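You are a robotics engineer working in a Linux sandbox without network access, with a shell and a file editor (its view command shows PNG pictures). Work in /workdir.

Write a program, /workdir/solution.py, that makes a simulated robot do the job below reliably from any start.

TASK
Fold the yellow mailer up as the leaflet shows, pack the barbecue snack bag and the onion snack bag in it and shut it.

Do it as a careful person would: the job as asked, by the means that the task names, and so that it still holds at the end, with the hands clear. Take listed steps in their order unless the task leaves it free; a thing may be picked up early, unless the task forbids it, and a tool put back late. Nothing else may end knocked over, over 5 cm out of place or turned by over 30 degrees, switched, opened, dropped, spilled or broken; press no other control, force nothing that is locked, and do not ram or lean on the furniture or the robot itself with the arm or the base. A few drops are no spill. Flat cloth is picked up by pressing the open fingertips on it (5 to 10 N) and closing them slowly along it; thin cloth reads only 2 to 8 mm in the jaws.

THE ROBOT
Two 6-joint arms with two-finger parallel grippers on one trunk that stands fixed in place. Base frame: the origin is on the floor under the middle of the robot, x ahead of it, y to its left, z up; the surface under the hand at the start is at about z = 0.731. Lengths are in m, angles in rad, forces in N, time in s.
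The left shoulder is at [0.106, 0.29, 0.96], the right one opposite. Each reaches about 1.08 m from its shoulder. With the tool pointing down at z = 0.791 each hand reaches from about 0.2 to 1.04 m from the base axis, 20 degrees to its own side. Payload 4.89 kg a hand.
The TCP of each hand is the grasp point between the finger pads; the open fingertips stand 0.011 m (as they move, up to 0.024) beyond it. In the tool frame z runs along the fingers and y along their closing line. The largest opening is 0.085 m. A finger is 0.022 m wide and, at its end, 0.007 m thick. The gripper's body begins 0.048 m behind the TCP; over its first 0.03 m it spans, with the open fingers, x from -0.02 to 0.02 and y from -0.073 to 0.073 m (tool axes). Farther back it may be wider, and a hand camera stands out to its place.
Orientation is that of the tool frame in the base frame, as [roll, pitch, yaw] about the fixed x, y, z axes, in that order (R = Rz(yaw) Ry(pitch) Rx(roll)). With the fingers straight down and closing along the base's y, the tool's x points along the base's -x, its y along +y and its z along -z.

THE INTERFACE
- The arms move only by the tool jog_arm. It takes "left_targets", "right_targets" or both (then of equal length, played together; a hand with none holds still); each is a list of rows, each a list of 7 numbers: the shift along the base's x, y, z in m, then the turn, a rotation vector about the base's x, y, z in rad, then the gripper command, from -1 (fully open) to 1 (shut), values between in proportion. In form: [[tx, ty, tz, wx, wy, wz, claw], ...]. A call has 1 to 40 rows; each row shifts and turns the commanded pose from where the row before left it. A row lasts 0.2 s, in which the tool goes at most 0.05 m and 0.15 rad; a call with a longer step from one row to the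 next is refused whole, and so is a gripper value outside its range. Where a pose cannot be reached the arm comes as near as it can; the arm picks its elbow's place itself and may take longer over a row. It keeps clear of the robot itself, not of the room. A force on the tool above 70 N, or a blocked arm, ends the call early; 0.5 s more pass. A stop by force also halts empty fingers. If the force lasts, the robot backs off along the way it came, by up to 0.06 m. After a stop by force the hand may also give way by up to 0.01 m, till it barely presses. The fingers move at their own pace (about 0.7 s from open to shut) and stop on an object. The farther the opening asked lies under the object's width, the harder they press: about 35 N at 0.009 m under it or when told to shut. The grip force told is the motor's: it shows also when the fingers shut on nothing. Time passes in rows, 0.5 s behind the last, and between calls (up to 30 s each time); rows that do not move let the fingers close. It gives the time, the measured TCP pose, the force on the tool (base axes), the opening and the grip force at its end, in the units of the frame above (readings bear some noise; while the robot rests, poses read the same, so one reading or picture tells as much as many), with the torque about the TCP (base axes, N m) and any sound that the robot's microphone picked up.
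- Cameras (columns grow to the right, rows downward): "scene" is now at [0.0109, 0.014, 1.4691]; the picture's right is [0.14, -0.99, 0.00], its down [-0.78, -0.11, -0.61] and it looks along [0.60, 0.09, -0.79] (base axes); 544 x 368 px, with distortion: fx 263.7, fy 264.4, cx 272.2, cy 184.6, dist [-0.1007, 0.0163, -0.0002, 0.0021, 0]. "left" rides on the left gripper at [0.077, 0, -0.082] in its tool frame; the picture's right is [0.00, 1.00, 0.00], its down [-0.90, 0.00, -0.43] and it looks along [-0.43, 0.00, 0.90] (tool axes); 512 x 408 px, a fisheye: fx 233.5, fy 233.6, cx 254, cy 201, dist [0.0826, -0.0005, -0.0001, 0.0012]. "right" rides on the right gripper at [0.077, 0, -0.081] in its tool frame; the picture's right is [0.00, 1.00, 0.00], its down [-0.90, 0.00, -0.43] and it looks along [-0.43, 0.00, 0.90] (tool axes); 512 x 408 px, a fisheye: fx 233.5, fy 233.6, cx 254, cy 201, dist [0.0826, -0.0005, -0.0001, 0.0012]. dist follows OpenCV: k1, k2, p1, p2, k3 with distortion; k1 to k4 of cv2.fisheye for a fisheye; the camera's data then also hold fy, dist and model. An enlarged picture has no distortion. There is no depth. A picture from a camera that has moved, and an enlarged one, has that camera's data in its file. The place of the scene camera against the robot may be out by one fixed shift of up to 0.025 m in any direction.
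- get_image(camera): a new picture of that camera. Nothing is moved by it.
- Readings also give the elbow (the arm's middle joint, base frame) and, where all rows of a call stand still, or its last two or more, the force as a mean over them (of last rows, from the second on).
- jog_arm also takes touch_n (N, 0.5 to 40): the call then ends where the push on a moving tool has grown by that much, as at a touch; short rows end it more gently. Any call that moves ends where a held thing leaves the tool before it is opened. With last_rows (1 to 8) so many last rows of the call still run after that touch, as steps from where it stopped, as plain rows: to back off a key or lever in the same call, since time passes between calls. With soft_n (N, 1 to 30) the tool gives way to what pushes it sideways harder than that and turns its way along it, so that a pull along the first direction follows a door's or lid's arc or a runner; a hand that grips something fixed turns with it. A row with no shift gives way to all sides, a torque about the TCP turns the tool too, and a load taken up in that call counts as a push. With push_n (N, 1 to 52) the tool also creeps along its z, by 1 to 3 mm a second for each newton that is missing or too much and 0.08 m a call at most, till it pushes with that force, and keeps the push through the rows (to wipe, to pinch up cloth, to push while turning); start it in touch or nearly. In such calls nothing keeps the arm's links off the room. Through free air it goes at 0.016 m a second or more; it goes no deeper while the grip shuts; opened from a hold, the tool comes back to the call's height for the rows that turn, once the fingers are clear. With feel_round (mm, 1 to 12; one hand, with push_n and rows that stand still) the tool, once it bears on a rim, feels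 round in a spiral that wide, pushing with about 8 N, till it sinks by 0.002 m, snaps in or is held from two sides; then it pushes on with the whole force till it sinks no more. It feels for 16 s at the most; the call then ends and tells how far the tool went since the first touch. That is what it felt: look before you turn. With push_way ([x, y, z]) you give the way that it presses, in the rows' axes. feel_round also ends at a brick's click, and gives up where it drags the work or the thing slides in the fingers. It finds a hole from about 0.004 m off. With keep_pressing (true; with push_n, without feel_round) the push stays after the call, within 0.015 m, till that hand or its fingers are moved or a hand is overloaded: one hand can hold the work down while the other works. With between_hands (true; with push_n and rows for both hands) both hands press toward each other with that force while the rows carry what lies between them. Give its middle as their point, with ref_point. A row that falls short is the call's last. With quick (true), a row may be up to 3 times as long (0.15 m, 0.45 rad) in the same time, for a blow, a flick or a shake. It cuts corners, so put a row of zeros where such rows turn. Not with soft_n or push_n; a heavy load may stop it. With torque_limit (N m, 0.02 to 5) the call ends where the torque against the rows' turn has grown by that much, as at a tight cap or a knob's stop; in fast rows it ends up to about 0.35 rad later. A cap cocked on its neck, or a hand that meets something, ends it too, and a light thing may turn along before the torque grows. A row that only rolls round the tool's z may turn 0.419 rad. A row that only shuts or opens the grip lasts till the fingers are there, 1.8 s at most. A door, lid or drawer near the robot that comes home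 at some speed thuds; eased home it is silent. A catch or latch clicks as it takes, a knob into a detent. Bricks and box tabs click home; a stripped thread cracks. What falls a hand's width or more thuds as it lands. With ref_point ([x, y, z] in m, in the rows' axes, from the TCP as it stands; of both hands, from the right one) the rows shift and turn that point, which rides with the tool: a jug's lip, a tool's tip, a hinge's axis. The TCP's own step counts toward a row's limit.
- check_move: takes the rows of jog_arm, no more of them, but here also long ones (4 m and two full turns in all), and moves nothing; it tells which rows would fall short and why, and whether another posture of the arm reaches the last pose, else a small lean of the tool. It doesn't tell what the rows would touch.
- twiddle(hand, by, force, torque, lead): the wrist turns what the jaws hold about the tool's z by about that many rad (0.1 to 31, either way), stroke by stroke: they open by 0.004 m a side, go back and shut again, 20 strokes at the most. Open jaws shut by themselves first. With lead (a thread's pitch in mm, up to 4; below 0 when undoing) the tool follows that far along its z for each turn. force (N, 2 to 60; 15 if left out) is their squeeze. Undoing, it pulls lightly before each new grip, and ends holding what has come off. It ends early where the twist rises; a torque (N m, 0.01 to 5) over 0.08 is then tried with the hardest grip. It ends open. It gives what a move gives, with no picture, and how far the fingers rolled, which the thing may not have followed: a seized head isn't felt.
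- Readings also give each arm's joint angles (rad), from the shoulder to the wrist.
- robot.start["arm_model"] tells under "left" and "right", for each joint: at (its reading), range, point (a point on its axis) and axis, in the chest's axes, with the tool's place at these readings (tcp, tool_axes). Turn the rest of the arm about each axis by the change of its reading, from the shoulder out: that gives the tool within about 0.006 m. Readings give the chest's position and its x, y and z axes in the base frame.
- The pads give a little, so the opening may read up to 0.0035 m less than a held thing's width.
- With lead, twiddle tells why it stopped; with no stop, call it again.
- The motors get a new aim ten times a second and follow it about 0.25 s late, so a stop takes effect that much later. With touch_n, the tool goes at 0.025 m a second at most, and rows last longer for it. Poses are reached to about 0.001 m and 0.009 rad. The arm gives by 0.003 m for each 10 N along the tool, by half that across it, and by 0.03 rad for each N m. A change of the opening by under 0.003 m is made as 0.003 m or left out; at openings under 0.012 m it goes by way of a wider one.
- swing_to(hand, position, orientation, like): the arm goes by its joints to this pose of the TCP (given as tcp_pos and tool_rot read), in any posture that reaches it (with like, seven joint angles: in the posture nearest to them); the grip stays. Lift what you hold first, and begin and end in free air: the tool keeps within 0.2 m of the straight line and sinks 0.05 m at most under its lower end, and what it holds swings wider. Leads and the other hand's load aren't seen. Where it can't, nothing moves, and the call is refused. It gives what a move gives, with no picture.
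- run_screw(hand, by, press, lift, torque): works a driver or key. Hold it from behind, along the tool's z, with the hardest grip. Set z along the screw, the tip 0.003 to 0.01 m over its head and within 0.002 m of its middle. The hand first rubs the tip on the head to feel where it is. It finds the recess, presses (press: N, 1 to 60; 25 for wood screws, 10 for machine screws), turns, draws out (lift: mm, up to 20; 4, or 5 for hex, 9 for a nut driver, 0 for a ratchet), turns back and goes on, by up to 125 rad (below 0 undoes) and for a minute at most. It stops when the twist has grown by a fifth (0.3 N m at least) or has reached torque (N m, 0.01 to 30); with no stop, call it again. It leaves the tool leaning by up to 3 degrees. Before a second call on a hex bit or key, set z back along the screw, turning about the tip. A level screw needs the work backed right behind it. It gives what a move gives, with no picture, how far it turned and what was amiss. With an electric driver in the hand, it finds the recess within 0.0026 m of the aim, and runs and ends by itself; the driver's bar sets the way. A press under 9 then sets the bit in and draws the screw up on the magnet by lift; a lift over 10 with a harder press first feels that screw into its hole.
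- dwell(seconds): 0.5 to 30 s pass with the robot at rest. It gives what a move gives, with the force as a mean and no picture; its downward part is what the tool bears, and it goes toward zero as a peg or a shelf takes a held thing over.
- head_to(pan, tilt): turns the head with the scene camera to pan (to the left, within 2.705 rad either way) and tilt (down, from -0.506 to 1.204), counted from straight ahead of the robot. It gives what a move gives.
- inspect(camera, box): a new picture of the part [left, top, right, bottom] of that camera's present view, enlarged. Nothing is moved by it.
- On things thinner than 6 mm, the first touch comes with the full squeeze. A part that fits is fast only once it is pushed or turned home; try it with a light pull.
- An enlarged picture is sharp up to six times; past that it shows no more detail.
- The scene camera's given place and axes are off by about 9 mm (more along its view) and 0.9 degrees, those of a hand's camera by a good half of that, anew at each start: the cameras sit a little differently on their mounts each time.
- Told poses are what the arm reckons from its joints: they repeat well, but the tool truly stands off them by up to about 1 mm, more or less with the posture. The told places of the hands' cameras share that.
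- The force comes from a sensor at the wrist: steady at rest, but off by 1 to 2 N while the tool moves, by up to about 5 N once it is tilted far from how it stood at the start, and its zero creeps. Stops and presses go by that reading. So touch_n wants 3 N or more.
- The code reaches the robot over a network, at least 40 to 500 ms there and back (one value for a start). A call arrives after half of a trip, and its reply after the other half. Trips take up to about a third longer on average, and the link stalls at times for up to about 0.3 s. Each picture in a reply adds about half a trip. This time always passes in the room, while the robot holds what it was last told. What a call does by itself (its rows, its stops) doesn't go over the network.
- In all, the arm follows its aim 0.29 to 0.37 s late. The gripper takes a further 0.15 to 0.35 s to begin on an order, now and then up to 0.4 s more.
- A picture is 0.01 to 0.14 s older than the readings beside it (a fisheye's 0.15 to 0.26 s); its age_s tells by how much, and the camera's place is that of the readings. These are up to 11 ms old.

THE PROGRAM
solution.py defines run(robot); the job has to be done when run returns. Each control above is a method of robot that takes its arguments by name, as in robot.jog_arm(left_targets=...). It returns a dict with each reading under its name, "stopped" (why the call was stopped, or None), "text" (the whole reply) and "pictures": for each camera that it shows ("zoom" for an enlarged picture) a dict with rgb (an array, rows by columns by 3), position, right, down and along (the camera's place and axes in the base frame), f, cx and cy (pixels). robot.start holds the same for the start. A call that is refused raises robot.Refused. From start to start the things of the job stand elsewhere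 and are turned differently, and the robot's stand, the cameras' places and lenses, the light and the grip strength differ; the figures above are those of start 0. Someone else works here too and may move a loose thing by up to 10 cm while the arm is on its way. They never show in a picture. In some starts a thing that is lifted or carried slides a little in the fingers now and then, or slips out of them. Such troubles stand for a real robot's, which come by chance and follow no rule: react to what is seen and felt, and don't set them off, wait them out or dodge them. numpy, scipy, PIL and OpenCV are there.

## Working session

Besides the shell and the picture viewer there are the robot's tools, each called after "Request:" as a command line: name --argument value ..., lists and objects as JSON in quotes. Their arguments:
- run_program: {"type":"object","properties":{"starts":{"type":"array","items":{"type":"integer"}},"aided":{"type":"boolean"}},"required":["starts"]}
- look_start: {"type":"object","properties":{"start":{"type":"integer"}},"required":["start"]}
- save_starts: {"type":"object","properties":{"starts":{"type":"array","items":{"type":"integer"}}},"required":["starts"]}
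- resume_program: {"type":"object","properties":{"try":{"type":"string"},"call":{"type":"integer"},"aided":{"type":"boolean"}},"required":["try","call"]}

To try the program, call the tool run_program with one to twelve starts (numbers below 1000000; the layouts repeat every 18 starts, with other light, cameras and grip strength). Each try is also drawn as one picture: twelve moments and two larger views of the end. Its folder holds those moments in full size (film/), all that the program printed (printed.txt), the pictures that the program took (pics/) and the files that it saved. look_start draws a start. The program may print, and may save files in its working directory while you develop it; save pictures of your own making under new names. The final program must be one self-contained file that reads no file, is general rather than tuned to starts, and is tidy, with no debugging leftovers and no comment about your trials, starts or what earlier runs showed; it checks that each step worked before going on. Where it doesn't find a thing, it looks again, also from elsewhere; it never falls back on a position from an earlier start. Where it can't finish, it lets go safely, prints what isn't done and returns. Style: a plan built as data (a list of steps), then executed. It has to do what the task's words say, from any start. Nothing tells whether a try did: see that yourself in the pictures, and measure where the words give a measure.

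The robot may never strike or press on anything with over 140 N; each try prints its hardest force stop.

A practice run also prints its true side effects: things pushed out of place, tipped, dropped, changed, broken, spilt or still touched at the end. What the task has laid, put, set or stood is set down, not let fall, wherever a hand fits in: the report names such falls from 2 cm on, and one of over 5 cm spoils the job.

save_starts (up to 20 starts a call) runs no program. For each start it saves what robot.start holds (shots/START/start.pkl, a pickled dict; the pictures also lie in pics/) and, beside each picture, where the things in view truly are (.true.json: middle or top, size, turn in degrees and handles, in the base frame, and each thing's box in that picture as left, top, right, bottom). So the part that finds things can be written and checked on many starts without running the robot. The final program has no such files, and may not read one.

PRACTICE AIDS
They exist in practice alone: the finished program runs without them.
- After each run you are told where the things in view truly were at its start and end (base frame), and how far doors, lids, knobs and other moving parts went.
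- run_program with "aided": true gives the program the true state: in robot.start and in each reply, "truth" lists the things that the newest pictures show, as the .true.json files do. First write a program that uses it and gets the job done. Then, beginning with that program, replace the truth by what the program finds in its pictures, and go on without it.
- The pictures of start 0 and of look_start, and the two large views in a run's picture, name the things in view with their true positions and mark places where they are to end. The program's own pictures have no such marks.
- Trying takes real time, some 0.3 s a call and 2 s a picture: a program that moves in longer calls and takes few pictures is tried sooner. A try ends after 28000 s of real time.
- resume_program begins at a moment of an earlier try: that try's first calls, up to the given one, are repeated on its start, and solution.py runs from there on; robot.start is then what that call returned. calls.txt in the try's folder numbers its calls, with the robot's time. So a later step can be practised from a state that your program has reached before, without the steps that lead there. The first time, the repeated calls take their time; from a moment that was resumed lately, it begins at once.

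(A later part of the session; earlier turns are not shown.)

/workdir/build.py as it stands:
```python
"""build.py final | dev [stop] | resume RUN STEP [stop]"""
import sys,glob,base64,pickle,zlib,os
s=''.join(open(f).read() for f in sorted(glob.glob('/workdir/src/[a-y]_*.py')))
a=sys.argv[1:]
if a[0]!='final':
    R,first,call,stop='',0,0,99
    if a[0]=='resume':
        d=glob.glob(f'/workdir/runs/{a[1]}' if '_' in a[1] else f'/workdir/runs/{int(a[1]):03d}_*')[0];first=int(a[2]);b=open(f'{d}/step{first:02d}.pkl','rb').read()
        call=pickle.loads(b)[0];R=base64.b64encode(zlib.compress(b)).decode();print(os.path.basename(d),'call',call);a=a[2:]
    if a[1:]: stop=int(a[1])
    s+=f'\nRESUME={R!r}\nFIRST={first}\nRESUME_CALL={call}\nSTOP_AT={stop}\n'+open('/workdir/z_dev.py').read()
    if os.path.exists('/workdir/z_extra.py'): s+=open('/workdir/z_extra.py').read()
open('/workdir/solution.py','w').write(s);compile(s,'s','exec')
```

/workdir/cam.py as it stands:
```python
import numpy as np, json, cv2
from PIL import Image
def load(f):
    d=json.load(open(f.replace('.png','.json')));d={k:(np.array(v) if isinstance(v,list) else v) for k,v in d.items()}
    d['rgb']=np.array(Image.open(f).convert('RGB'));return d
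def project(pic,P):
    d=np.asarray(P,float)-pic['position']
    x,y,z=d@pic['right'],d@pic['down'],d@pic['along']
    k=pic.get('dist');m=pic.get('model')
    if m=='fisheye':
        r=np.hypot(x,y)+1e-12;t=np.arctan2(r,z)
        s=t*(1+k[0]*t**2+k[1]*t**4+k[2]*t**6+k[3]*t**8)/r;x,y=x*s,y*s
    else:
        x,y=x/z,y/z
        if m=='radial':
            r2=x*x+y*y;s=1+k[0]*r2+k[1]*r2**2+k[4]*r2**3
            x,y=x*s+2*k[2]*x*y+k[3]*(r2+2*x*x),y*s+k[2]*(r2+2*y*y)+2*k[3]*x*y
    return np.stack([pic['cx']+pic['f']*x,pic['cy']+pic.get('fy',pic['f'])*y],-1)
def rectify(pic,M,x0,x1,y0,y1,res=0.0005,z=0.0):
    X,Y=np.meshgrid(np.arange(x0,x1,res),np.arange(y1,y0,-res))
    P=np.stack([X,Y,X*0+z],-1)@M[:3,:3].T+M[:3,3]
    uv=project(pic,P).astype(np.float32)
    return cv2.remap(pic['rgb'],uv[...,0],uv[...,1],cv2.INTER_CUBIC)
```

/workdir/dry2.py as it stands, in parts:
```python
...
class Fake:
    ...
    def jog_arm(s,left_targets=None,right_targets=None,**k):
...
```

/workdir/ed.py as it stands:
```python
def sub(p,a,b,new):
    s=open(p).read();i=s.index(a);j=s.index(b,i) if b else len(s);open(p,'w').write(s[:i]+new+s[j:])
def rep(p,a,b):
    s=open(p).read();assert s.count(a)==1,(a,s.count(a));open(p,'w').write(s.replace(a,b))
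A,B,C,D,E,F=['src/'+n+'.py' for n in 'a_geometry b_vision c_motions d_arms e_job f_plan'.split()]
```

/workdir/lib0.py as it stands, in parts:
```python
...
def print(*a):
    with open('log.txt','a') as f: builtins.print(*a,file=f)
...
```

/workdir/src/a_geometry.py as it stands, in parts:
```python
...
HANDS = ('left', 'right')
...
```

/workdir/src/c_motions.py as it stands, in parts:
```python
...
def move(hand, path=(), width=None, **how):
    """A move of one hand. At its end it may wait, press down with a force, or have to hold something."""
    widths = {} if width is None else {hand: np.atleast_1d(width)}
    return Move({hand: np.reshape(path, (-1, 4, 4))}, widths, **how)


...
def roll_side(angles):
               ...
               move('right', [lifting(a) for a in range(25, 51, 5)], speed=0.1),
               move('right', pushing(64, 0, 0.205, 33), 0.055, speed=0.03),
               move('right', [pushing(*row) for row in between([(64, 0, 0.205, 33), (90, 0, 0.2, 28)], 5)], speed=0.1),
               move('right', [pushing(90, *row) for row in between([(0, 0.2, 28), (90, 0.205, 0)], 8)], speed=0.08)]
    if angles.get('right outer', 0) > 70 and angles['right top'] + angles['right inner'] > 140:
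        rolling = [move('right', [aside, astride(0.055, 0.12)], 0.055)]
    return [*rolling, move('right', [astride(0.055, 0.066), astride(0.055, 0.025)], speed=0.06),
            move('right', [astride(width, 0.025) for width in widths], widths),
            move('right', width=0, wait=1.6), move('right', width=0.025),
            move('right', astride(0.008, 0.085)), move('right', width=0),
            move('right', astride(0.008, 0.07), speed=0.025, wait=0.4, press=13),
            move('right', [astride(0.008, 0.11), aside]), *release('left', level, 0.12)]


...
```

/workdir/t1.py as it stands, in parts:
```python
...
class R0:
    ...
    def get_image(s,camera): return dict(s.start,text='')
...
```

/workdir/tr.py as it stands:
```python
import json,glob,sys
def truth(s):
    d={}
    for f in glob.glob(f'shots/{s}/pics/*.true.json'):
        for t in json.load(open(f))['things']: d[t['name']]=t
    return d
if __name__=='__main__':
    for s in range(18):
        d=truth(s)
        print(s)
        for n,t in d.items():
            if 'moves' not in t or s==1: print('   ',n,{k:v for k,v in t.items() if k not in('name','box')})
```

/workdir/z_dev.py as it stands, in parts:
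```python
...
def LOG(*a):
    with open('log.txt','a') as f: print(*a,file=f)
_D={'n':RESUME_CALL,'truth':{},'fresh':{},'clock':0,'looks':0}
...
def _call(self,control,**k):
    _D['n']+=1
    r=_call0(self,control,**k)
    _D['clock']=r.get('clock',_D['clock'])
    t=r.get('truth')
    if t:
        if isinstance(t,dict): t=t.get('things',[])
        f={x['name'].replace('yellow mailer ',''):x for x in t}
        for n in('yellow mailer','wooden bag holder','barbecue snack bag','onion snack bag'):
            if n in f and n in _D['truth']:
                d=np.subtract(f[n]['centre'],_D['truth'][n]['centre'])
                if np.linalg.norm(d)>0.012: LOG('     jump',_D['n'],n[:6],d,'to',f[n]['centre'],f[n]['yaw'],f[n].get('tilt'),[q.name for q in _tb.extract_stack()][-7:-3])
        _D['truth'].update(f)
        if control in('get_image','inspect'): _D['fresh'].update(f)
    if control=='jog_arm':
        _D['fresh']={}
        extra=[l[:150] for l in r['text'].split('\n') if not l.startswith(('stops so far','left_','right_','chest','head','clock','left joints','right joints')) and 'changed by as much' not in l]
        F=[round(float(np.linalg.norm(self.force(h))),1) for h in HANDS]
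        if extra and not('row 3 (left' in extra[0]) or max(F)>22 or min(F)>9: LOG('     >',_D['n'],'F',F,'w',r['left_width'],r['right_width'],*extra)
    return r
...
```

```bash
cd /workdir && ls runs/065_start38 | head -100 | tr '\n' ' '; grep -n "step [789]" -A22 runs/065_start38/log.txt | cut -c1-260 | head -80
```

```text
calls.txt film film.png log.txt look0024.pkl look0027.pkl look0034.pkl look0036.pkl look0041.pkl look0052.pkl look0055.pkl look0062.pkl look0064.pkl look0069.pkl look0080.pkl look0083.pkl look0090.pkl look0092.pkl look0097.pkl look0107.pkl look0110.pkl look0115.pkl look0125.pkl look0128.pkl look0135.pkl look0137.pkl look0142.pkl look0152.pkl look0155.pkl look0160.pkl look0171.pkl look0174.pkl look0179.pkl look0206.pkl look0208.pkl look0213.pkl look0231.pkl look0233.pkl look0238.pkl look0253.pkl look0256.pkl look0263.pkl look0265.pkl look0270.pkl look0294.pkl look0300.pkl look0309.pkl look0318.pkl look0324.pkl look0333.pkl look0342.pkl look0345.pkl look0350.pkl look0360.pkl look0363.pkl look0368.pkl look0377.pkl look0380.pkl look0385.pkl look0396.pkl look0399.pkl look0405.pkl look0418.pkl pics printed.txt solution.py step00.pkl step01.pkl step02.pkl step03.pkl step04.pkl step05.pkl step06.pkl step07.pkl step08.pkl step09.pkl step10.pkl step107.pkl step11.pkl step12.pkl step13.pkl step14.pkl step207.pkl 47:## step 7 roll the right side wall in and lock it call 172 t=412
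48-  look 174 t=416 mailer  369/379 moved 1.2 err 0.2 -1.0 -0.4 yaw -0.0 back=88
49-  look 179 t=424 mailer  345/353 moved 2.2 err 0.2 -0.9 -0.4 yaw 0.0 back=90
50-     jump 181 yellow [0.    0.001 0.017] to [0.65, 0.144, 0.739] -88.0 8 ['perform', 'perform', 'fold_and_lock', 'act']
51-     jump 184 yellow [-0.002 -0.001 -0.016] to [0.648, 0.143, 0.722] -88.0 0 ['perform', 'perform', 'fold_and_lock', 'act']
52-  press right 9.3 -> 11.9 of 12.8 dz -1.2
53-TROUBLE 199 the tabs did not click home ['fold_and_lock']
54-  look 206 t=480 mailer  301/340 292/312 242/259 moved 1.2 err 1.5 -0.5 -0.4 yaw 0.2 front=85 back=90 | back=89 front=86 LbackE=91 LfrontE=88
55-  measure True Router=90/None Rtop=94/None Rinner=90/None
56:## step 7 roll the right side wall in and lock it call 206 t=480
57-  look 208 t=490 mailer  355/362 moved 0.5 err 1.8 -0.7 -0.4 yaw 0.2 back=91
58-  look 213 t=499 mailer  274/279 moved 0.8 err 1.5 -1.2 -0.4 yaw 0.3 back=90
59-  press right 10.4 -> 12.3 of 13.4 dz -1.1
60-TROUBLE 224 the tabs did not click home ['fold_and_lock']
61-  look 231 t=538 mailer  302/337 287/305 246/259 moved 0.3 err 1.3 -1.2 -0.4 yaw 0.3 front=86 back=90 | back=89 front=86 LbackE=91 LfrontE=88
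62-  measure True Router=90/None Rtop=94/None Rinner=90/None
63:## step 7 roll the right side wall in and lock it call 231 t=538
64-  look 233 t=548 mailer  366/373 moved 0.4 err 1.4 -1.5 -0.4 yaw 0.2 back=90
65-  look 238 t=557 mailer  285/291 moved 1.5 err 1.1 -1.5 -0.4 yaw 0.2 back=90
66-     > 245 F [2.6, 9.9] w 0.0021 0.0 heard: click, click
67-  press right 9.8 -> 12.9 of 13.4 dz -1.3
68-  look 253 t=582 mailer  331/338 183/212 226/244 moved 0.6 err 0.7 -1.1 -0.4 yaw 0.1 front=86 back=90 | front=87 LbackE=91 LfrontE=88 RbackE=90 RfrontE=90 Rinner=91 Router=90 Rtop=88
69:## step 8 roll the left side wall in and lock it call 254 t=588
70-  look 256 t=592 mailer  255/256 moved 1.0 err 1.0 -1.6 -0.4 yaw 0.3 back=91
71-  look 263 t=606 mailer  342/348 moved 1.3 err 1.4 -1.4 -0.4 yaw 0.2 back=90
72-  look 265 t=610 mailer  344/351 moved 0.1 err 1.5 -1.4 -0.4 yaw 0.2 back=90
73-  look 270 t=619 mailer  331/338 moved 1.8 err 0.8 -1.0 -0.4 yaw -0.3 back=90
74-     jump 271 yellow [ 0.    -0.003  0.012] to [0.654, 0.138, 0.734] -87.0 8 ['perform', 'perform', 'fold_and_lock', 'act']
75-     jump 274 yellow [ 0.     0.002 -0.012] to [0.654, 0.14, 0.722] -87.0 0 ['perform', 'perform', 'fold_and_lock', 'act']
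76-     > 285 F [5.2, 2.8] w 0.0 0.0021 heard: click, click
77-  press left 5.2 -> 12.0 of 13.3 dz -3.9
78-  look 294 t=662 mailer  318/326 265/279 348/357 moved 1.0 err 1.0 -1.0 -0.4 yaw 0.1 front=89 back=90 | LbackE=90 LfrontE=90 Linner=91 Louter=90 Ltop=89 RbackE=90 Router=90 Rtop=88
79:## step 9 pack the barbecue snack bag call 295 t=668
80-  look 300 t=674 holder  158/202 175/187 moved 3.8 err -0.5 1.8 -0.4 yaw -0.3 ('lean', -1)=-4 ('lean', 1)=1
81-     jump 305 barbec [0.    0.    0.104] to [0.523, -0.384, 0.892] -105.0 2 ['perform', 'pack', 'take_from_holder', 'carry']
82-     jump 306 barbec [ 0.116  0.372 -0.001] to [0.639, -0.012, 0.891] -177.0 3 ['pack', 'lay_over', 'carry_to_box', 'carry']
83-  look 309 t=691 mailer  288/294 245/250 moved 0.9 err 1.2 -0.7 -0.4 yaw -0.1 back=90 | back=89 front=89 Ltop=89 RbackE=90 RfrontE=90 Rinner=91 Router=90 Rtop=88
84-     jump 310 barbec [ 0.012  0.116 -0.029] to [0.651, 0.104, 0.862] -177.0 3 ['perform', 'pack', 'lay_over', 'carry']
85-     jump 311 barbec [ 0.     0.    -0.089] to [0.651, 0.104, 0.773] -177.0 1 ['perform', 'pack', 'lay_over', 'carry']
86-     jump 312 barbec [-0.002  0.037 -0.013] to [0.649, 0.141, 0.76] -177.0 48 ['perform', 'pack', 'lay_over', 'lean_over']
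87-     jump 313 barbec [-0.001  0.008 -0.024] to [0.648, 0.149, 0.736] -177.0 90 ['perform', 'pack', 'lay_over', 'lean_over']
88-  look 318 t=711 mailer  267/270 157/159 moved 1.2 err 1.3 -1.1 -0.4 yaw 0.3 back=90 | back=89 front=89 LfrontE=90 Linner=91 Ltop=89 RfrontE=90 Rinner=91 Rtop=88
89-## step 10 pack the onion snack bag call 319 t=716
90-  look 324 t=722 holder  173/194 204/206 moved 1.0 err 0.1 1.5 -0.4 yaw -0.1 ('lean', -1)=-5 ('lean', 1)=1
91-     jump 329 onion  [0.    0.    0.105] to [0.582, -0.4, 0.893] -105.0 2 ['perform', 'pack', 'take_from_holder', 'carry']
92-     jump 330 onion  [ 0.054  0.39  -0.001] to [0.636, -0.01, 0.892] -177.0 4 ['pack', 'lay_over', 'carry_to_box', 'carry']
93-  look 333 t=740 mailer  302/304 249/254 moved 0.9 err 1.2 -0.9 -0.4 yaw -0.1 back=91 | back=89 front=89 Ltop=89 RbackE=90 RfrontE=90 Rinner=91 Router=90 Rtop=88
94-     jump 334 onion  [ 0.011  0.096 -0.03 ] to [0.648, 0.085, 0.862] -177.0 4 ['perform', 'pack', 'lay_over', 'carry']
95-     jump 335 onion  [ 0.     0.    -0.089] to [0.648, 0.085, 0.773] -178.0 3 ['perform', 'pack', 'lay_over', 'carry']
96-     jump 336 onion  [-0.001  0.013 -0.014] to [0.647, 0.098, 0.759] -176.0 50 ['perform', 'pack', 'lay_over', 'lean_over']
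97-     jump 337 barbec [ 0.001  0.026 -0.001] to [0.648, 0.173, 0.735] -178.0 90 ['perform', 'pack', 'lay_over', 'lean_over']
98-     jump 337 onion  [ 0.     0.017 -0.006] to [0.647, 0.115, 0.753] -178.0 62 ['perform', 'pack', 'lay_over', 'lean_over']
99-  look 342 t=758 mailer  258/263 160/163 moved 2.9 err 0.8 -0.6 -0.4 yaw -0.2 back=90 | back=89 front=89 LfrontE=90 Linner=91 Ltop=89 RfrontE=90 Rinner=91 Rtop=88
100-## step 11 fold the right wing in call 343 t=764
101-  look 345 t=767 mailer  327/327 moved 0.7 err 1.2 -0.8 -0.4 yaw -0.3 back=91
```

```bash
cd /workdir && for d in runs/05[0-9]_* runs/06*; do grep -h -A1 -e 'heard: click' -e 'did not click' $d/log.txt | grep -v -e '^--' -e '^  look' | cut -c1-90 | tr '\n' '|' | sed "s|^|$(basename $d) |; s/  */ /g"; echo; done | grep click | cut -c1-420
```

```text
050_start18 > 195 F [0.5, 7.0] w 0.0021 0.0 heard: click, click| > 229 F [10.1, 1.1] w 0.0 0.0021 heard: click, click|
050_start21 > 211 F [1.6, 10.5] w 0.0019 0.0 heard: click, click| > 243 F [12.0, 2.4] w 0.0 0.0019 heard: click, click|TROUBLE 278 the tabs did not click home ['fold_and_lock']|TROUBLE 337 the tabs did not click home ['fold_and_lock']|END t=730 back=90 front=89 LbackE=90 LfrontE=90 Linner=90 Louter=90 Ltop=90 RbackE=90 Rfro|
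050_start25 > 207 F [1.0, 7.4] w 0.0021 0.0 heard: click, click| > 240 F [7.5, 2.3] w 0.0 0.0021 heard: click, click|
050_start27 > 196 F [4.2, 7.0] w 0.002 0.0 heard: click, click| > 236 F [6.7, 2.7] w 0.0 0.002 heard: click, click|
050_start29 > 203 F [3.9, 12.2] w 0.0019 0.0 heard: click, click| > 234 F [12.1, 2.2] w 0.0 0.0019 heard: click, click|
050_start30 > 236 F [6.8, 6.1] w 0.002 0.0 heard: click, click| > 267 F [9.4, 2.3] w 0.0 0.002 heard: click, click|
053_start39 > 205 F [2.1, 6.5] w 0.002 0.0 heard: click, click| press right 6.4 -> 12.2 of 13.1 dz -3.4| > 237 F [6.2, 1.4] w 0.0 0.002 heard: click, click| press left 6.1 -> 11.7 of 13.0 dz -2.5|
065_start113 > 192 F [1.6, 7.8] w 0.0019 0.0 heard: click, click| press right 7.7 -> 12.0 of 12.6 dz -1.8| > 224 F [6.4, 4.6] w 0.0 0.0019 heard: click, click| press left 6.2 -> 10.0 of 12.3 dz -2.2|
065_start117 > 196 F [1.5, 5.9] w 0.002 0.0 heard: click, click| press right 5.9 -> 11.2 of 12.8 dz -3.5|TROUBLE 241 the tabs did not click home ['fold_and_lock']| > 262 F [6.7, 2.9] w 0.0 0.002 heard: click, click| press left 6.5 -> 11.1 of 12.5 dz -2.1|
065_start28 > 234 F [2.3, 10.3] w 0.002 0.0 heard: click, click| press right 10.2 -> 13.1 of 13.6 dz -1.2| > 265 F [11.0, 1.9] w 0.0 0.002 heard: click, click| press left 10.8 -> 10.8 of 13.0 dz 0.0|
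065_start33 TROUBLE 207 the tabs did not click home ['fold_and_lock']| > 228 F [3.1, 6.4] w 0.002 0.0 heard: click, click| press right 6.4 -> 10.5 of 12.5 dz -2.2|TROUBLE 263 the tabs did not click home ['fold_and_lock']| > 286 F [10.8, 1.4] w 0.0 0.002 heard: click, click| press left 10.7 -> 10.7 of 13.1 dz 0.0|
065_start34 > 241 F [2.0, 6.4] w 0.002 0.0 heard: click, click| press right 6.3 -> 12.8 of 13.0 dz -3.3| > 273 F [6.7, 1.4] w 0.0 0.002 heard: click, click| press left 6.4 -> 14.0 of 12.6 dz -3.4|
065_start38 TROUBLE 199 the tabs did not click home ['fold_and_lock']|TROUBLE 224 the tabs did not click home ['fold_and_lock']| > 245 F [2.6, 9.9] w 0.0021 0.0 heard: click, click| press right 9.8 -> 12.9 of 13.4 dz -1.3| > 285 F [5.2, 2.8] w 0.0 0.0021 heard: click, click| press left 5.2 -> 12.0 of 13.3 dz -3.9|
```

```bash
cd /workdir && sed -n 186,200p runs/065_start38/calls.txt | cut -c1-200; cat dev.py | head -50; cat mp.py
```

```text
186 436.8 s jog_arm
187 439.1 s jog_arm
188 442.7 s jog_arm
189 444.9 s jog_arm
190 448.9 s jog_arm
191 456.5 s jog_arm
192 458.1 s jog_arm
193 459.4 s jog_arm
194 460.9 s jog_arm
195 463.1 s jog_arm
196 464.6 s jog_arm
197 466.8 s jog_arm
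198 469.0 s jog_arm
199 470.5 s jog_arm
200 472.9 s jog_arm
import glob,pickle,json,time,sys
from PIL import Image
for f in sorted(glob.glob('/workdir/src/[a-y]_*.py')): exec(compile(open(f).read(),f,'exec'))
from tr import truth
np.set_printoptions(precision=4,suppress=True,linewidth=200)
def start(s): return pickle.load(open(f'/workdir/shots/{s}/start.pkl','rb'))
def ballsof(r):
    out=[]
    for h in HANDS:
        T=pose(r[h+'_tcp_pos'],Rotation.from_euler('xyz',r[h+'_tool_rot']).as_matrix());out+=[hand_balls(T[None],r[h+'_width'])[0],arm_balls(h,T[None])[0]]
    return np.vstack(out)
def overlay(v,st,k=2):
    im=cv2.resize(v.rgb.astype(np.uint8),None,fx=k,fy=k,interpolation=cv2.INTER_CUBIC)
    n,s,at,no,sc=outline_marks(v,st)
    if len(at):
        o=warm_edges(v,at,no,np.maximum(0.003*sc,2.5),st)
        for p,e,c in zip(at,o,sc): cv2.circle(im,tuple(int(round(x)) for x in (p+.5)*k-.5),1,(0,0,255) if abs(e)<max(1.2,.0025*c) else (255,0,0),-1)
    return im
def tile(ims,cols,out='/workdir/pics/m.png',scale=1):
    ims=[cv2.resize(np.ascontiguousarray(i).astype(np.uint8),None,fx=scale,fy=scale,interpolation=cv2.INTER_AREA) for i in ims]
    h=max(i.shape[0] for i in ims);w=max(i.shape[1] for i in ims);W=np.zeros((h*-(-len(ims)//cols),w*cols,3),np.uint8)
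    for k,i in enumerate(ims): W[h*(k//cols):,w*(k%cols):][:i.shape[0],:i.shape[1]]=i if i.ndim==3 else i[...,None]
    Image.fromarray(W).save(out)

from cam import load
res=pickle.load(open('/workdir/calib.pkl','rb'));Es={s:E@flat(0,0.014) for s,E in pickle.load(open('/workdir/tables.pkl','rb')).items()}
def wire(v,st,k=2):
    im=cv2.resize(v.rgb.astype(np.uint8),None,fx=k,fy=k,interpolation=cv2.INTER_CUBIC)
    for n,T,o in shown_faces(st,v.place(st)[:3,3]):
        ring=np.vstack([np.linspace(a,b,4,endpoint=False) for a,b in zip(o,np.roll(o,-1,0))])
        cv2.polylines(im,[((v.pixels(put(T,ring),st)+.5)*k-.5).round().astype(np.int32)],True,(0,0,255),1)
    return im
def live(st): return {k:(globals()[v] if k=='shape' else v) for k,v in st.items()} if st else st
def looks(run,n=None):
    for f in sorted(glob.glob(f'/workdir/runs/{run}/look*.pkl')):
        k=int(f[-8:-4])
        if n is not None and k not in n: continue
        st,fo,sp,vs,tr,table,m,h=pickle.load(open(f,'rb'))[:8];V=[]
        for c,d,b,g in vs: v=View(c,d,b);v.grey=g;v.table=table;V.append(v)
        yield dict(n=k,state=live(st),found=live(fo),spreads=sp,views=V,truth=tr,table=table,mailer=live(m),holder=live(h),run=f.split('/')[-2])
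import sys,glob,numpy as np
from PIL import Image
import cv2
d=glob.glob(f'runs/{sys.argv[1]}*')[0];fs=sorted(glob.glob(f'{d}/pics/*{sys.argv[2]}.png'))
idx=[int(x) for x in sys.argv[4:]] or range(len(fs));k=float(sys.argv[3])
ims=[cv2.resize(np.array(Image.open(fs[i]).convert('RGB')),None,fx=k,fy=k,interpolation=cv2.INTER_AREA) for i in idx];print(len(fs),[fs[i].split('/')[-1][:3] for i in idx])
cols=min(len(ims),int(2.2/k));h=max(i.shape[0] for i in ims);w=max(i.shape[1] for i in ims);W=np.zeros((h*-(-len(ims)//cols),w*cols,3),np.uint8)
for n,i in enumerate(ims): W[h*(n//cols):,w*(n%cols):][:i.shape[0],:i.shape[1]]=i
Image.fromarray(W).save('pics/m.png')
```

```bash
cd /workdir && cat > solution.py <<'E'
import numpy as np
def run(robot):
    def show(r):
        print(np.round(r['right_tcp_pos'],4), r['right_force'], r['left_force'], [l for l in r['text'].split('\n') if 'heard' in l or 'stopped' in l])
    show(robot.start)
    for i in range(9):
        r=robot.jog_arm(right_targets=[[0,0,-0.001,0,0,0,1]]+[[0,0,0,0,0,0,1]]*2); show(r)
        if 'click' in r['text']: break
    r=robot.get_image(camera='right')
    r=robot.get_image(camera='left')
    t=r.get('truth'); t=t.get('things',t) if isinstance(t,dict) else t
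    print([(x['name'][14:],x.get('now')) for x in t if 'now' in x])
E
```

```text
(no output)
```

Request:
resume_program --try "065_start38" --call 196 --aided true

```text
start 38: the program ran to its end; ended at 480 s after 11 calls; force stops 0; side effects: order lid is still touched; order left dust is still touched; order right roll is still touched; order right inner is still touched; picture: runs/066_start38/film.png
truly, at the start (base frame, m): yellow mailer middle [0.688, -0.054, 0.722], turned -110.0 degrees; barbecue snack bag middle [0.522, -0.384, 0.788], turned -105.0 degrees; yellow mailer inside top [0.692, -0.056, 0.723], turned -110.0 degrees; onion snack bag middle [0.586, -0.401, 0.788], turned -105.0 degrees; wooden bag holder middle [0.554, -0.392, 0.745], turned -105.0 degrees; yellow mailer left front ear middle [0.642, 0.079, 0.722], turned to -0.0 degrees (shut 90.0, open 0.0); yellow mailer front wall middle [0.603, -0.022, 0.722], turned to 0.0 degrees (shut 90.0, open 0.0); yellow mailer left outer wall middle [0.731, 0.06, 0.722], turned to -0.0 degrees (shut 90.0, open 0.0); yellow mailer right front ear middle [0.566, -0.124, 0.722], turned to -0.0 degrees (shut 90.0, open 0.0); yellow mailer right inner wall middle [0.619, -0.24, 0.722], turned to 0.0 degrees (shut 90.0, open 0.0); yellow mailer left wall top middle [0.744, 0.096, 0.722], turned to 0.0 degrees (shut 90.0, open 0.0); yellow mailer left inner wall middle [0.758, 0.131, 0.722], turned to 0.0 degrees (shut 90.0, open 0.0); yellow mailer right wall top middle [0.632, -0.204, 0.722], turned to 0.0 degrees (shut 90.0, open 0.0); bag spout middle [0.719, -0.613, 0.754], turned -104.0 degrees; yellow mailer right outer wall middle [0.646, -0.168, 0.722], turned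 to -0.0 degrees (shut 90.0, open 0.0); yellow mailer left back ear middle [0.811, 0.016, 0.722], turned to 0.0 degrees (shut 90.0, open 0.0)
truly, at the end (base frame, m): yellow mailer middle [0.65, 0.146, 0.723], turned -87.0 degrees; barbecue snack bag middle [0.522, -0.384, 0.788], turned -105.0 degrees; yellow mailer inside top [0.654, 0.147, 0.724], turned -87.0 degrees; yellow mailer right wall top middle [0.654, 0.062, 0.795], turned to 74.1 degrees (shut 90.0, open 0.0); yellow mailer left lid wing middle [0.701, 0.252, 0.852], turned to -0.8 degrees (shut 90.0, open 0.0); yellow mailer right inner wall middle [0.654, 0.066, 0.76], turned to 104.1 degrees (shut 90.0, open 0.0); yellow mailer right outer wall middle [0.654, 0.06, 0.758], turned to 89.7 degrees (shut 90.0, open 0.0); yellow mailer right lid wing middle [0.711, 0.043, 0.849], turned to 0.0 degrees (shut 90.0, open 0.0); yellow mailer right front ear middle [0.621, 0.061, 0.758], turned to 89.5 degrees (shut 90.0, open 0.0); yellow mailer right back ear middle [0.685, 0.064, 0.756], turned to 89.5 degrees (shut 90.0, open 0.0); yellow mailer lid middle [0.706, 0.147, 0.85], turned to 0.2 degrees (shut 90.0, open 0.0); yellow mailer tuck flap middle [0.705, 0.146, 0.938], turned to 0.9 degrees (shut 90.0, open 0.0); yellow mailer front wall middle [0.592, 0.143, 0.759], turned to 85.9 degrees (shut 90.0, open 0.0); yellow mailer back wall middle [0.706, 0.149, 0.759], turned to 90.0 degrees (shut 90.0, open 0.0); yellow mailer left back ear middle [0.677, 0.23, 0.759], turned to 90.8 degrees (shut 90.0, open 0.0); yellow mailer left front ear middle [0.613, 0.229, 0.76], turned to 87.8 degrees (shut 90.0, open 0.0)
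truly, parts that move: yellow mailer left front ear turns from 90 (shut) to 0 (open) degrees: -0 at the start, -27.7 to 149.7 on the way, 87.8 at the end; yellow mailer front wall turns from 90 (shut) to 0 (open) degrees: 0 at the start, 0 to 150.7 on the way, 85.9 at the end; yellow mailer left outer wall turns from 90 (shut) to 0 (open) degrees: -0 at the start, -0 to 3.1 on the way, 3.1 at the end; yellow mailer right front ear turns from 90 (shut) to 0 (open) degrees: -0 at the start, -27.7 to 144.6 on the way, 89.5 at the end; yellow mailer right inner wall turns from 90 (shut) to 0 (open) degrees: 0 at the start, 0 to 106 on the way, 104.1 at the end; yellow mailer left wall top turns from 90 (shut) to 0 (open) degrees: 0 at the start, 0 to 0.5 on the way, 0.5 at the end; yellow mailer left inner wall turns from 90 (shut) to 0 (open) degrees: 0 at the start, 0 to 0 on the way, -0 at the end; yellow mailer right wall top turns from 90 (shut) to 0 (open) degrees: 0 at the start, 0 to 103.4 on the way, 74.1 at the end
[0.6501 0.0569 0.8191] [-1.1, 0.6, 11.9] [0.3, 1.5, 1.1] []
[0.6502 0.0574 0.819 ] [-3.2, -0.8, 14.4] [0.1, 1.7, 0.7] []
[0.6502 0.0573 0.8189] [-2.1, -0.5, 16.1] [0.2, 1.6, 0.7] []
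[0.651  0.0576 0.8188] [-2.0, 0.9, 16.1] [-0.3, 3.2, 1.2] []
[0.6524 0.0575 0.8187] [2.6, 2.2, 16.2] [0.5, -1.3, -2.2] []
[0.6524 0.0577 0.8184] [3.0, 1.5, 11.1] [0.6, 1.4, -0.1] []
[0.6525 0.0578 0.8182] [1.2, 1.6, 21.3] [0.4, 1.2, 0.1] []
[0.6525 0.0578 0.8182] [0.5, 1.1, 23.2] [0.4, 1.6, 0.2] []
[0.6525 0.0578 0.8182] [0.2, 0.6, 25.8] [0.5, 1.5, -0.1] []
[0.6525 0.0578 0.8182] [0.1, 0.5, 27.5] [0.3, 1.5, -0.1] []
[('right wall top', 74.1), ('left lid wing', -0.8), ('right inner wall', 104.1), ('right outer wall', 89.7), ('right lid wing', 0.0), ('right front ear', 89.5), ('right back ear', 89.5), ('lid', 0.2), ('tuck flap', 0.9), ('front wall', 85.9), ('back wall', 90.0), ('left back ear', 90.8)]
```

```bash
cd /workdir && ls runs/066_start38/pics runs/066_start38/film; python3 - <<'E'
from PIL import Image
import glob
fs=sorted(glob.glob('runs/066_start38/pics/*.png'))
ims=[Image.open(f).convert('RGB') for f in fs[-2:]]
W=Image.new('RGB',(1024,408))
for i,m in enumerate(ims): W.paste(m,(512*i,0))
W.resize((1536,612)).save('pics/m.png')
E
```

```text
runs/066_start38/film:
00_0s.png
01_29s.png
02_47s.png
03_70s.png
04_98s.png
05_127s.png
06_153s.png
07_197s.png
08_264s.png
09_330s.png
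10_395s.png
11_480s.png

runs/066_start38/pics:
247_right.json
247_right.png
248_left.json
248_left.png
```

View /workdir/pics/m.png

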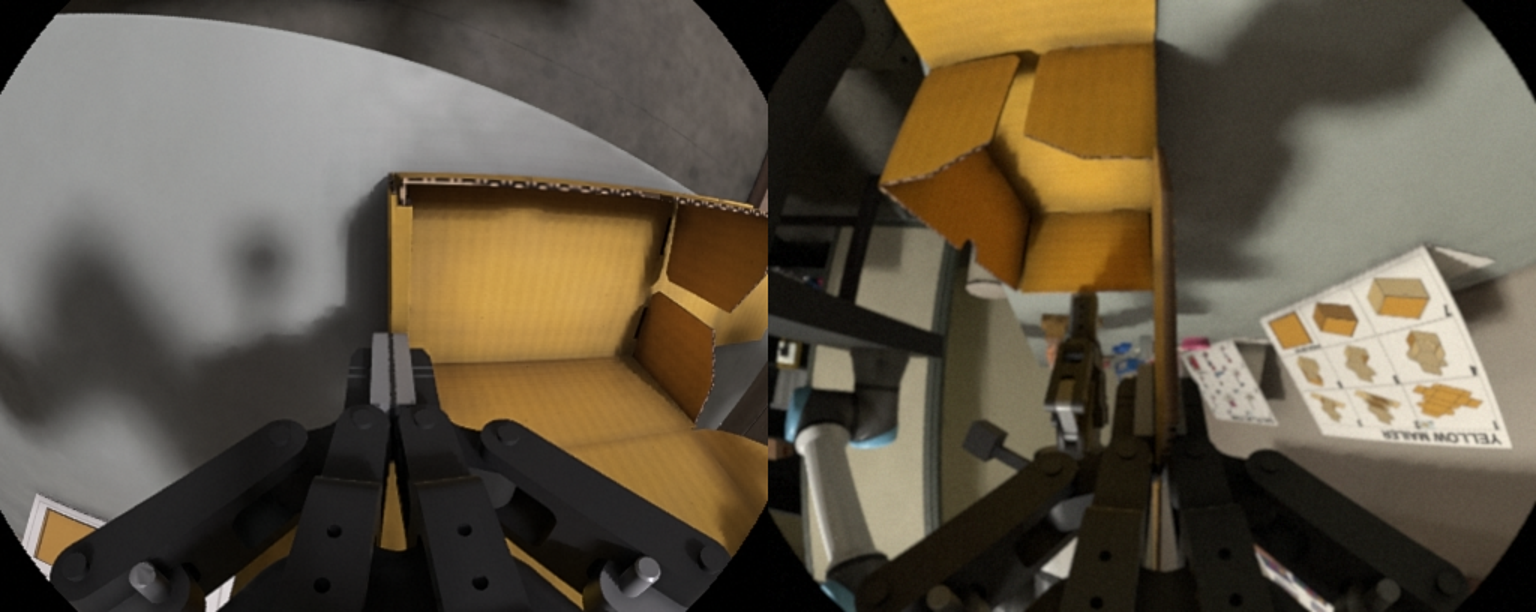

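```bash
cd /workdir && cat > solution.py <<'E'
import numpy as np
def run(robot):
    def show(r):
        print(np.round(r['right_tcp_pos'],4), r['right_width'], r['right_gripper_force'], r['right_force'], r['left_force'], [l for l in r['text'].split('\n') if 'heard' in l or 'stopped' in l])
    def tr():
        r=robot.get_image(camera='right')
        t=r.get('truth'); t=t.get('things',t) if isinstance(t,dict) else t
        print([(x['name'][14:],x.get('now')) for x in t if 'now' in x and 'right' in x['name'] and 'wall' in x['name']])
    show(robot.start);tr()
    for i in range(6):
        r=robot.jog_arm(right_targets=[[0,0,-0.001,0,0,0,1]]+[[0,0,0,0,0,0,1]]*2); show(r)
        if 'click' in r['text']: break
    tr()
E
```

```text
(no output)
```

Request:
resume_program --try "065_start38" --call 191 --aided true

```text
start 38: the program ran to its end; ended at 467 s after 8 calls; force stops 0; side effects: order lid is still touched; order left dust is still touched; order right side is still touched; order right inner is still touched; picture: runs/067_start38/film.png
truly, at the start (base frame, m): yellow mailer middle [0.688, -0.054, 0.722], turned -110.0 degrees; barbecue snack bag middle [0.522, -0.384, 0.788], turned -105.0 degrees; yellow mailer inside top [0.692, -0.056, 0.723], turned -110.0 degrees; onion snack bag middle [0.586, -0.401, 0.788], turned -105.0 degrees; wooden bag holder middle [0.554, -0.392, 0.745], turned -105.0 degrees; yellow mailer left front ear middle [0.642, 0.079, 0.722], turned to -0.0 degrees (shut 90.0, open 0.0); yellow mailer front wall middle [0.603, -0.022, 0.722], turned to 0.0 degrees (shut 90.0, open 0.0); yellow mailer left outer wall middle [0.731, 0.06, 0.722], turned to -0.0 degrees (shut 90.0,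 open 0.0); yellow mailer right front ear middle [0.566, -0.124, 0.722], turned to -0.0 degrees (shut 90.0, open 0.0); yellow mailer right inner wall middle [0.619, -0.24, 0.722], turned to 0.0 degrees (shut 90.0, open 0.0); yellow mailer left wall top middle [0.744, 0.096, 0.722], turned to 0.0 degrees (shut 90.0, open 0.0); yellow mailer left inner wall middle [0.758, 0.131, 0.722], turned to 0.0 degrees (shut 90.0, open 0.0); yellow mailer right wall top middle [0.632, -0.204, 0.722], turned to 0.0 degrees (shut 90.0, open 0.0); bag spout middle [0.719, -0.613, 0.754], turned -104.0 degrees; yellow mailer right outer wall middle [0.646, -0.168, 0.722], turned to -0.0 degrees (shut 90.0, open 0.0); yellow mailer left back ear middle [0.811, 0.016, 0.722], turned to 0.0 degrees (shut 90.0, open 0.0)
truly, at the end (base frame, m): yellow mailer middle [0.649, 0.141, 0.722], turned -87.0 degrees; barbecue snack bag middle [0.522, -0.384, 0.788], turned -105.0 degrees; yellow mailer inside top [0.653, 0.141, 0.723], turned -87.0 degrees; onion snack bag middle [0.586, -0.401, 0.788], turned -105.0 degrees; yellow mailer right inner wall middle [0.653, 0.06, 0.76], turned to 105.1 degrees (shut 90.0, open 0.0); yellow mailer right outer wall middle [0.653, 0.055, 0.759], turned to 89.8 degrees (shut 90.0, open 0.0); yellow mailer right wall top middle [0.653, 0.057, 0.795], turned to 74.0 degrees (shut 90.0, open 0.0); yellow mailer right front ear middle [0.619, 0.056, 0.758], turned to 89.5 degrees (shut 90.0, open 0.0); yellow mailer right back ear middle [0.685, 0.059, 0.757], turned to 89.5 degrees (shut 90.0, open 0.0); yellow mailer left lid wing middle [0.702, 0.248, 0.849], turned to -0.6 degrees (shut 90.0, open 0.0); yellow mailer lid middle [0.706, 0.144, 0.849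], turned to 1.3 degrees (shut 90.0, open 0.0); yellow mailer tuck flap middle [0.706, 0.144, 0.937], turned to 0.9 degrees (shut 90.0, open 0.0); yellow mailer front wall middle [0.59, 0.138, 0.758], turned to 85.9 degrees (shut 90.0, open 0.0); yellow mailer back wall middle [0.706, 0.143, 0.758], turned to 88.7 degrees (shut 90.0, open 0.0); yellow mailer right lid wing middle [0.711, 0.039, 0.85], turned to 0.0 degrees (shut 90.0, open 0.0); yellow mailer left back ear middle [0.677, 0.225, 0.757], turned to 90.8 degrees (shut 90.0, open 0.0)
truly, parts that move: yellow mailer left front ear turns from 90 (shut) to 0 (open) degrees: -0 at the start, -27.7 to 149.7 on the way, 87.8 at the end; yellow mailer front wall turns from 90 (shut) to 0 (open) degrees: 0 at the start, 0 to 150.7 on the way, 85.9 at the end; yellow mailer left outer wall turns from 90 (shut) to 0 (open) degrees: -0 at the start, -0 to 3.1 on the way, 3.1 at the end; yellow mailer right front ear turns from 90 (shut) to 0 (open) degrees: -0 at the start, -27.7 to 144.6 on the way, 89.5 at the end; yellow mailer right inner wall turns from 90 (shut) to 0 (open) degrees: 0 at the start, 0 to 105.1 on the way, 105.1 at the end; yellow mailer left wall top turns from 90 (shut) to 0 (open) degrees: 0 at the start, 0 to 0.5 on the way, 0.5 at the end; yellow mailer left inner wall turns from 90 (shut) to 0 (open) degrees: 0 at the start, 0 to 0 on the way, -0 at the end; yellow mailer right wall top turns from 90 (shut) to 0 (open) degrees: 0 at the start, 0 to 103.4 on the way, 74 at the end
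[0.65   0.0566 0.7706] 0.0075 2.4 [0.2, 4.0, 2.5] [-0.1, -2.4, 2.5] []
[('right inner wall', 105.1), ('right outer wall', 89.8), ('right wall top', 74.0)]
[0.6501 0.0572 0.7698] 0.0075 3.3 [-0.1, 3.3, 2.8] [0.1, -2.3, 2.3] []
[0.6498 0.0571 0.7691] 0.0075 2.7 [-0.1, 4.2, 3.0] [0.0, -2.5, 2.4] []
[0.6498 0.0569 0.7683] 0.0073 3.1 [-0.2, 4.4, 3.0] [0.1, -2.8, 2.2] []
[0.6499 0.0571 0.7672] 0.0073 3.1 [0.1, 4.9, 3.4] [0.0, -2.8, 2.3] []
[0.6498 0.0567 0.7664] 0.0073 2.8 [-1.3, 5.6, 3.1] [-0.1, -3.0, 2.2] []
[0.6496 0.057  0.7646] 0.0075 2.4 [-0.4, 4.5, 3.9] [0.3, -2.8, 2.1] []
[('right inner wall', 105.1), ('right outer wall', 89.8), ('right wall top', 74.0)]
```

```bash
cd /workdir && cat > solution.py <<'E'
import numpy as np
def run(robot):
    def show(r):
        print(np.round(r['right_tcp_pos'],4), r['right_width'], r['right_gripper_force'], r['right_force'], r['left_force'], [l for l in r['text'].split('\n') if 'heard' in l or 'stopped' in l])
    def tr():
        r=robot.get_image(camera='right')
        t=r.get('truth'); t=t.get('things',t) if isinstance(t,dict) else t
        print([(x['name'][14:],x.get('now')) for x in t if 'now' in x and 'right' in x['name'] and 'wall' in x['name']])
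    show(robot.start)
    show(robot.jog_arm(right_targets=[[0,0,0,0,0,0,0.5]]*2)); tr()
    show(robot.jog_arm(right_targets=[[0,0,0,0,0,0,1]]*4)); tr()
    show(robot.jog_arm(right_targets=[[0,0,0,0,0,0,1]]*8))
    for i in range(5):
        r=robot.jog_arm(right_targets=[[0,0,-0.001,0,0,0,1]]+[[0,0,0,0,0,0,1]]*2); show(r)
        if 'click' in r['text']: break
    tr()
E
```

```text
(no output)
```

Request:
resume_program --try "065_start38" --call 191 --aided true

```text
start 38: the program ran to its end; ended at 472 s after 11 calls; force stops 0; side effects: order lid is still touched; order left dust is still touched; order right side is still touched; order right inner is still touched; picture: runs/068_start38/film.png
truly, at the start (base frame, m): yellow mailer middle [0.688, -0.054, 0.722], turned -110.0 degrees; barbecue snack bag middle [0.522, -0.384, 0.788], turned -105.0 degrees; yellow mailer inside top [0.692, -0.056, 0.723], turned -110.0 degrees; onion snack bag middle [0.586, -0.401, 0.788], turned -105.0 degrees; wooden bag holder middle [0.554, -0.392, 0.745], turned -105.0 degrees; yellow mailer left front ear middle [0.642, 0.079, 0.722], turned to -0.0 degrees (shut 90.0, open 0.0); yellow mailer front wall middle [0.603, -0.022, 0.722], turned to 0.0 degrees (shut 90.0, open 0.0); yellow mailer left outer wall middle [0.731, 0.06, 0.722], turned to -0.0 degrees (shut 90.0, open 0.0); yellow mailer right front ear middle [0.566, -0.124, 0.722], turned to -0.0 degrees (shut 90.0, open 0.0); yellow mailer right inner wall middle [0.619, -0.24, 0.722], turned to 0.0 degrees (shut 90.0, open 0.0); yellow mailer left wall top middle [0.744, 0.096, 0.722], turned to 0.0 degrees (shut 90.0, open 0.0); yellow mailer left inner wall middle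 [0.758, 0.131, 0.722], turned to 0.0 degrees (shut 90.0, open 0.0); yellow mailer right wall top middle [0.632, -0.204, 0.722], turned to 0.0 degrees (shut 90.0, open 0.0); bag spout middle [0.719, -0.613, 0.754], turned -104.0 degrees; yellow mailer right outer wall middle [0.646, -0.168, 0.722], turned to -0.0 degrees (shut 90.0, open 0.0); yellow mailer left back ear middle [0.811, 0.016, 0.722], turned to 0.0 degrees (shut 90.0, open 0.0)
truly, at the end (base frame, m): yellow mailer middle [0.648, 0.141, 0.722], turned -87.0 degrees; yellow mailer inside top [0.652, 0.141, 0.723], turned -87.0 degrees; yellow mailer right inner wall middle [0.652, 0.06, 0.76], turned to 104.4 degrees (shut 90.0, open 0.0); yellow mailer right outer wall middle [0.652, 0.055, 0.758], turned to 89.8 degrees (shut 90.0, open 0.0); yellow mailer right wall top middle [0.652, 0.057, 0.795], turned to 75.8 degrees (shut 90.0, open 0.0); yellow mailer right front ear middle [0.618, 0.056, 0.758], turned to 89.5 degrees (shut 90.0, open 0.0); yellow mailer right back ear middle [0.684, 0.059, 0.757], turned to 89.5 degrees (shut 90.0, open 0.0); yellow mailer left lid wing middle [0.701, 0.248, 0.849], turned to -0.4 degrees (shut 90.0, open 0.0); yellow mailer lid middle [0.706, 0.144, 0.849], turned to 1.4 degrees (shut 90.0, open 0.0); yellow mailer tuck flap middle [0.705, 0.144, 0.937], turned to 0.9 degrees (shut 90.0, open 0.0); yellow mailer front wall middle [0.59, 0.138, 0.758], turned to 85.9 degrees (shut 90.0, open 0.0); yellow mailer back wall middle [0.705, 0.143, 0.758], turned to 88.5 degrees (shut 90.0, open 0.0); yellow mailer left back ear middle [0.676, 0.225, 0.757], turned to 90.8 degrees (shut 90.0, open 0.0); yellow mailer left front ear middle [0.611, 0.224, 0.758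], turned to 87.8 degrees (shut 90.0, open 0.0); yellow mailer left outer wall middle [0.643, 0.263, 0.722], turned to 0.4 degrees (shut 90.0, open 0.0); yellow mailer left wall top middle [0.641, 0.301, 0.723], turned to 0.5 degrees (shut 90.0, open 0.0)
truly, parts that move: yellow mailer left front ear turns from 90 (shut) to 0 (open) degrees: -0 at the start, -0 to 87.8 on the way, 87.8 at the end; yellow mailer front wall turns from 90 (shut) to 0 (open) degrees: 0 at the start, 0 to 85.9 on the way, 85.9 at the end; yellow mailer left outer wall turns from 90 (shut) to 0 (open) degrees: -0 at the start, -0 to 0.6 on the way, 0.4 at the end; yellow mailer right front ear turns from 90 (shut) to 0 (open) degrees: -0 at the start, -0 to 89.5 on the way, 89.5 at the end; yellow mailer right inner wall turns from 90 (shut) to 0 (open) degrees: 0 at the start, 0 to 106 on the way, 104.4 at the end; yellow mailer left wall top turns from 90 (shut) to 0 (open) degrees: 0 at the start, 0 to 0.5 on the way, 0.5 at the end; yellow mailer left inner wall turns from 90 (shut) to 0 (open) degrees: 0 at the start, 0 to 0 on the way, 0 at the end; yellow mailer right wall top turns from 90 (shut) to 0 (open) degrees: 0 at the start, 0 to 75.8 on the way, 75.8 at the end
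[0.65   0.0566 0.7706] 0.0075 2.4 [0.2, 4.0, 2.5] [-0.1, -2.4, 2.5] []
[0.65   0.0569 0.7696] 0.0213 0.1 [0.0, 1.6, 0.6] [-0.1, 1.6, 2.0] []
[('right inner wall', 106.0), ('right outer wall', 89.7), ('right wall top', 73.1)]
[0.6499 0.0574 0.77  ] 0.0065 27.1 [0.3, 3.9, 1.8] [-0.5, -1.4, 3.2] []
[('right inner wall', 105.1), ('right outer wall', 89.8), ('right wall top', 75.2)]
[0.6499 0.0574 0.77  ] 0.0065 26.5 [-0.4, 3.7, 1.3] [-0.2, -1.1, 2.2] []
[0.6502 0.0571 0.7699] 0.0065 26.4 [-0.6, 4.3, 2.1] [-0.2, -2.1, 2.1] []
[0.6498 0.0572 0.7694] 0.0065 26.4 [-0.9, 3.9, 3.3] [-0.3, -2.1, 2.3] []
[0.6502 0.0572 0.7692] 0.0065 26.6 [-0.9, 4.2, 4.8] [-0.2, -2.9, 2.4] []
[0.6503 0.0572 0.7692] 0.0065 26.6 [-0.7, 2.7, 7.4] [0.3, -2.5, 2.1] []
[0.6503 0.0572 0.7691] 0.0065 26.6 [-0.4, 2.2, 9.6] [0.0, -2.5, 2.0] []
[('right inner wall', 104.5), ('right outer wall', 89.8), ('right wall top', 75.8)]
```

```bash
cd /workdir && python3 - <<'E'
exec(open('ed.py').read())
rep(C,"""            move('right', width=0, wait=1.6), move('right', width=0.025),""","""            move('right', width=0.02), move('right', width=0, wait=2), move('right', width=0.025),""")
rep('z_dev.py',"""        if extra and not(""","""        for h in HANDS:
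            if 0.005<r[h+'_width']<0.0085 and self.width[h]==0: LOG('  pinch',_D['n'],h,r[h+'_width'],r[h+'_gripper_force'])
        if extra and not(""")
E
python3 build.py resume 065_start38 7 9
```

```text
065_start38 call 172
```

Request:
resume_program --try "065_start38" --call 172 --aided true

```text
start 38: the program ran to its end; ended at 537 s after 68 calls; force stops 0; side effects: none; picture: runs/069_start38/film.png
truly, at the start (base frame, m): yellow mailer middle [0.688, -0.054, 0.722], turned -110.0 degrees; barbecue snack bag middle [0.522, -0.384, 0.788], turned -105.0 degrees; yellow mailer inside top [0.692, -0.056, 0.723], turned -110.0 degrees; onion snack bag middle [0.586, -0.401, 0.788], turned -105.0 degrees; wooden bag holder middle [0.554, -0.392, 0.745], turned -105.0 degrees; yellow mailer left front ear middle [0.642, 0.079, 0.722], turned to -0.0 degrees (shut 90.0, open 0.0); yellow mailer front wall middle [0.603, -0.022, 0.722], turned to 0.0 degrees (shut 90.0, open 0.0); yellow mailer left outer wall middle [0.731, 0.06, 0.722], turned to -0.0 degrees (shut 90.0, open 0.0); yellow mailer right front ear middle [0.566, -0.124, 0.722], turned to -0.0 degrees (shut 90.0, open 0.0); yellow mailer right inner wall middle [0.619, -0.24, 0.722], turned to 0.0 degrees (shut 90.0, open 0.0); yellow mailer left wall top middle [0.744, 0.096, 0.722], turned to 0.0 degrees (shut 90.0, open 0.0); yellow mailer left inner wall middle [0.758, 0.131, 0.722], turned to 0.0 degrees (shut 90.0, open 0.0); yellow mailer right wall top middle [0.632, -0.204, 0.722], turned to 0.0 degrees (shut 90.0, open 0.0); bag spout middle [0.719, -0.613, 0.754], turned -104.0 degrees; yellow mailer right outer wall middle [0.646, -0.168, 0.722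], turned to -0.0 degrees (shut 90.0, open 0.0); yellow mailer left back ear middle [0.811, 0.016, 0.722], turned to 0.0 degrees (shut 90.0, open 0.0)
truly, at the end (base frame, m): yellow mailer middle [0.648, 0.143, 0.722], turned -88.0 degrees; barbecue snack bag middle [0.522, -0.384, 0.788], turned -105.0 degrees; yellow mailer inside top [0.652, 0.143, 0.723], turned -88.0 degrees; onion snack bag middle [0.586, -0.401, 0.788], turned -105.0 degrees; yellow mailer left lid wing middle [0.701, 0.25, 0.849], turned to -0.1 degrees (shut 90.0, open 0.0); wooden bag holder middle [0.554, -0.392, 0.745], turned -105.0 degrees; yellow mailer tuck flap middle [0.705, 0.145, 0.937], turned to 0.9 degrees (shut 90.0, open 0.0); yellow mailer left wall top middle [0.645, 0.227, 0.794], turned to 88.1 degrees (shut 90.0, open 0.0); yellow mailer left back ear middle [0.676, 0.228, 0.757], turned to 89.5 degrees (shut 90.0, open 0.0); yellow mailer left outer wall middle [0.644, 0.229, 0.758], turned to 89.6 degrees (shut 90.0, open 0.0); yellow mailer left inner wall middle [0.645, 0.224, 0.759], turned to 91.3 degrees (shut 90.0, open 0.0); yellow mailer lid middle [0.705, 0.145, 0.849], turned to 0.6 degrees (shut 90.0, open 0.0); yellow mailer back wall middle [0.704, 0.145, 0.758], turned to 89.2 degrees (shut 90.0, open 0.0); yellow mailer right lid wing middle [0.709, 0.041, 0.849], turned to -0.1 degrees (shut 90.0, open 0.0); yellow mailer front wall middle [0.591, 0.141, 0.758], turned to 89.2 degrees (shut 90.0, open 0.0); yellow mailer right wall top middle [0.651, 0.06, 0.794], turned to 88.7 degrees (shut 90.0, open 0.0)
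truly, parts that move: yellow mailer left front ear turns from 90 (shut) to 0 (open) degrees: -0 at the start, -27.7 to 149.7 on the way, 89.5 at the end; yellow mailer front wall turns from 90 (shut) to 0 (open) degrees: 0 at the start, 0 to 150.7 on the way, 89.2 at the end; yellow mailer left outer wall turns from 90 (shut) to 0 (open) degrees: -0 at the start, -0 to 90.3 on the way, 89.6 at the end; yellow mailer right front ear turns from 90 (shut) to 0 (open) degrees: -0 at the start, -27.7 to 144.6 on the way, 89.5 at the end; yellow mailer right inner wall turns from 90 (shut) to 0 (open) degrees: 0 at the start, 0 to 105.4 on the way, 90.7 at the end; yellow mailer left wall top turns from 90 (shut) to 0 (open) degrees: 0 at the start, 0 to 104 on the way, 88.1 at the end; yellow mailer left inner wall turns from 90 (shut) to 0 (open) degrees: 0 at the start, 0 to 105.2 on the way, 91.3 at the end; yellow mailer right wall top turns from 90 (shut) to 0 (open) degrees: 0 at the start, 0 to 103.5 on the way, 88.7 at the end
```

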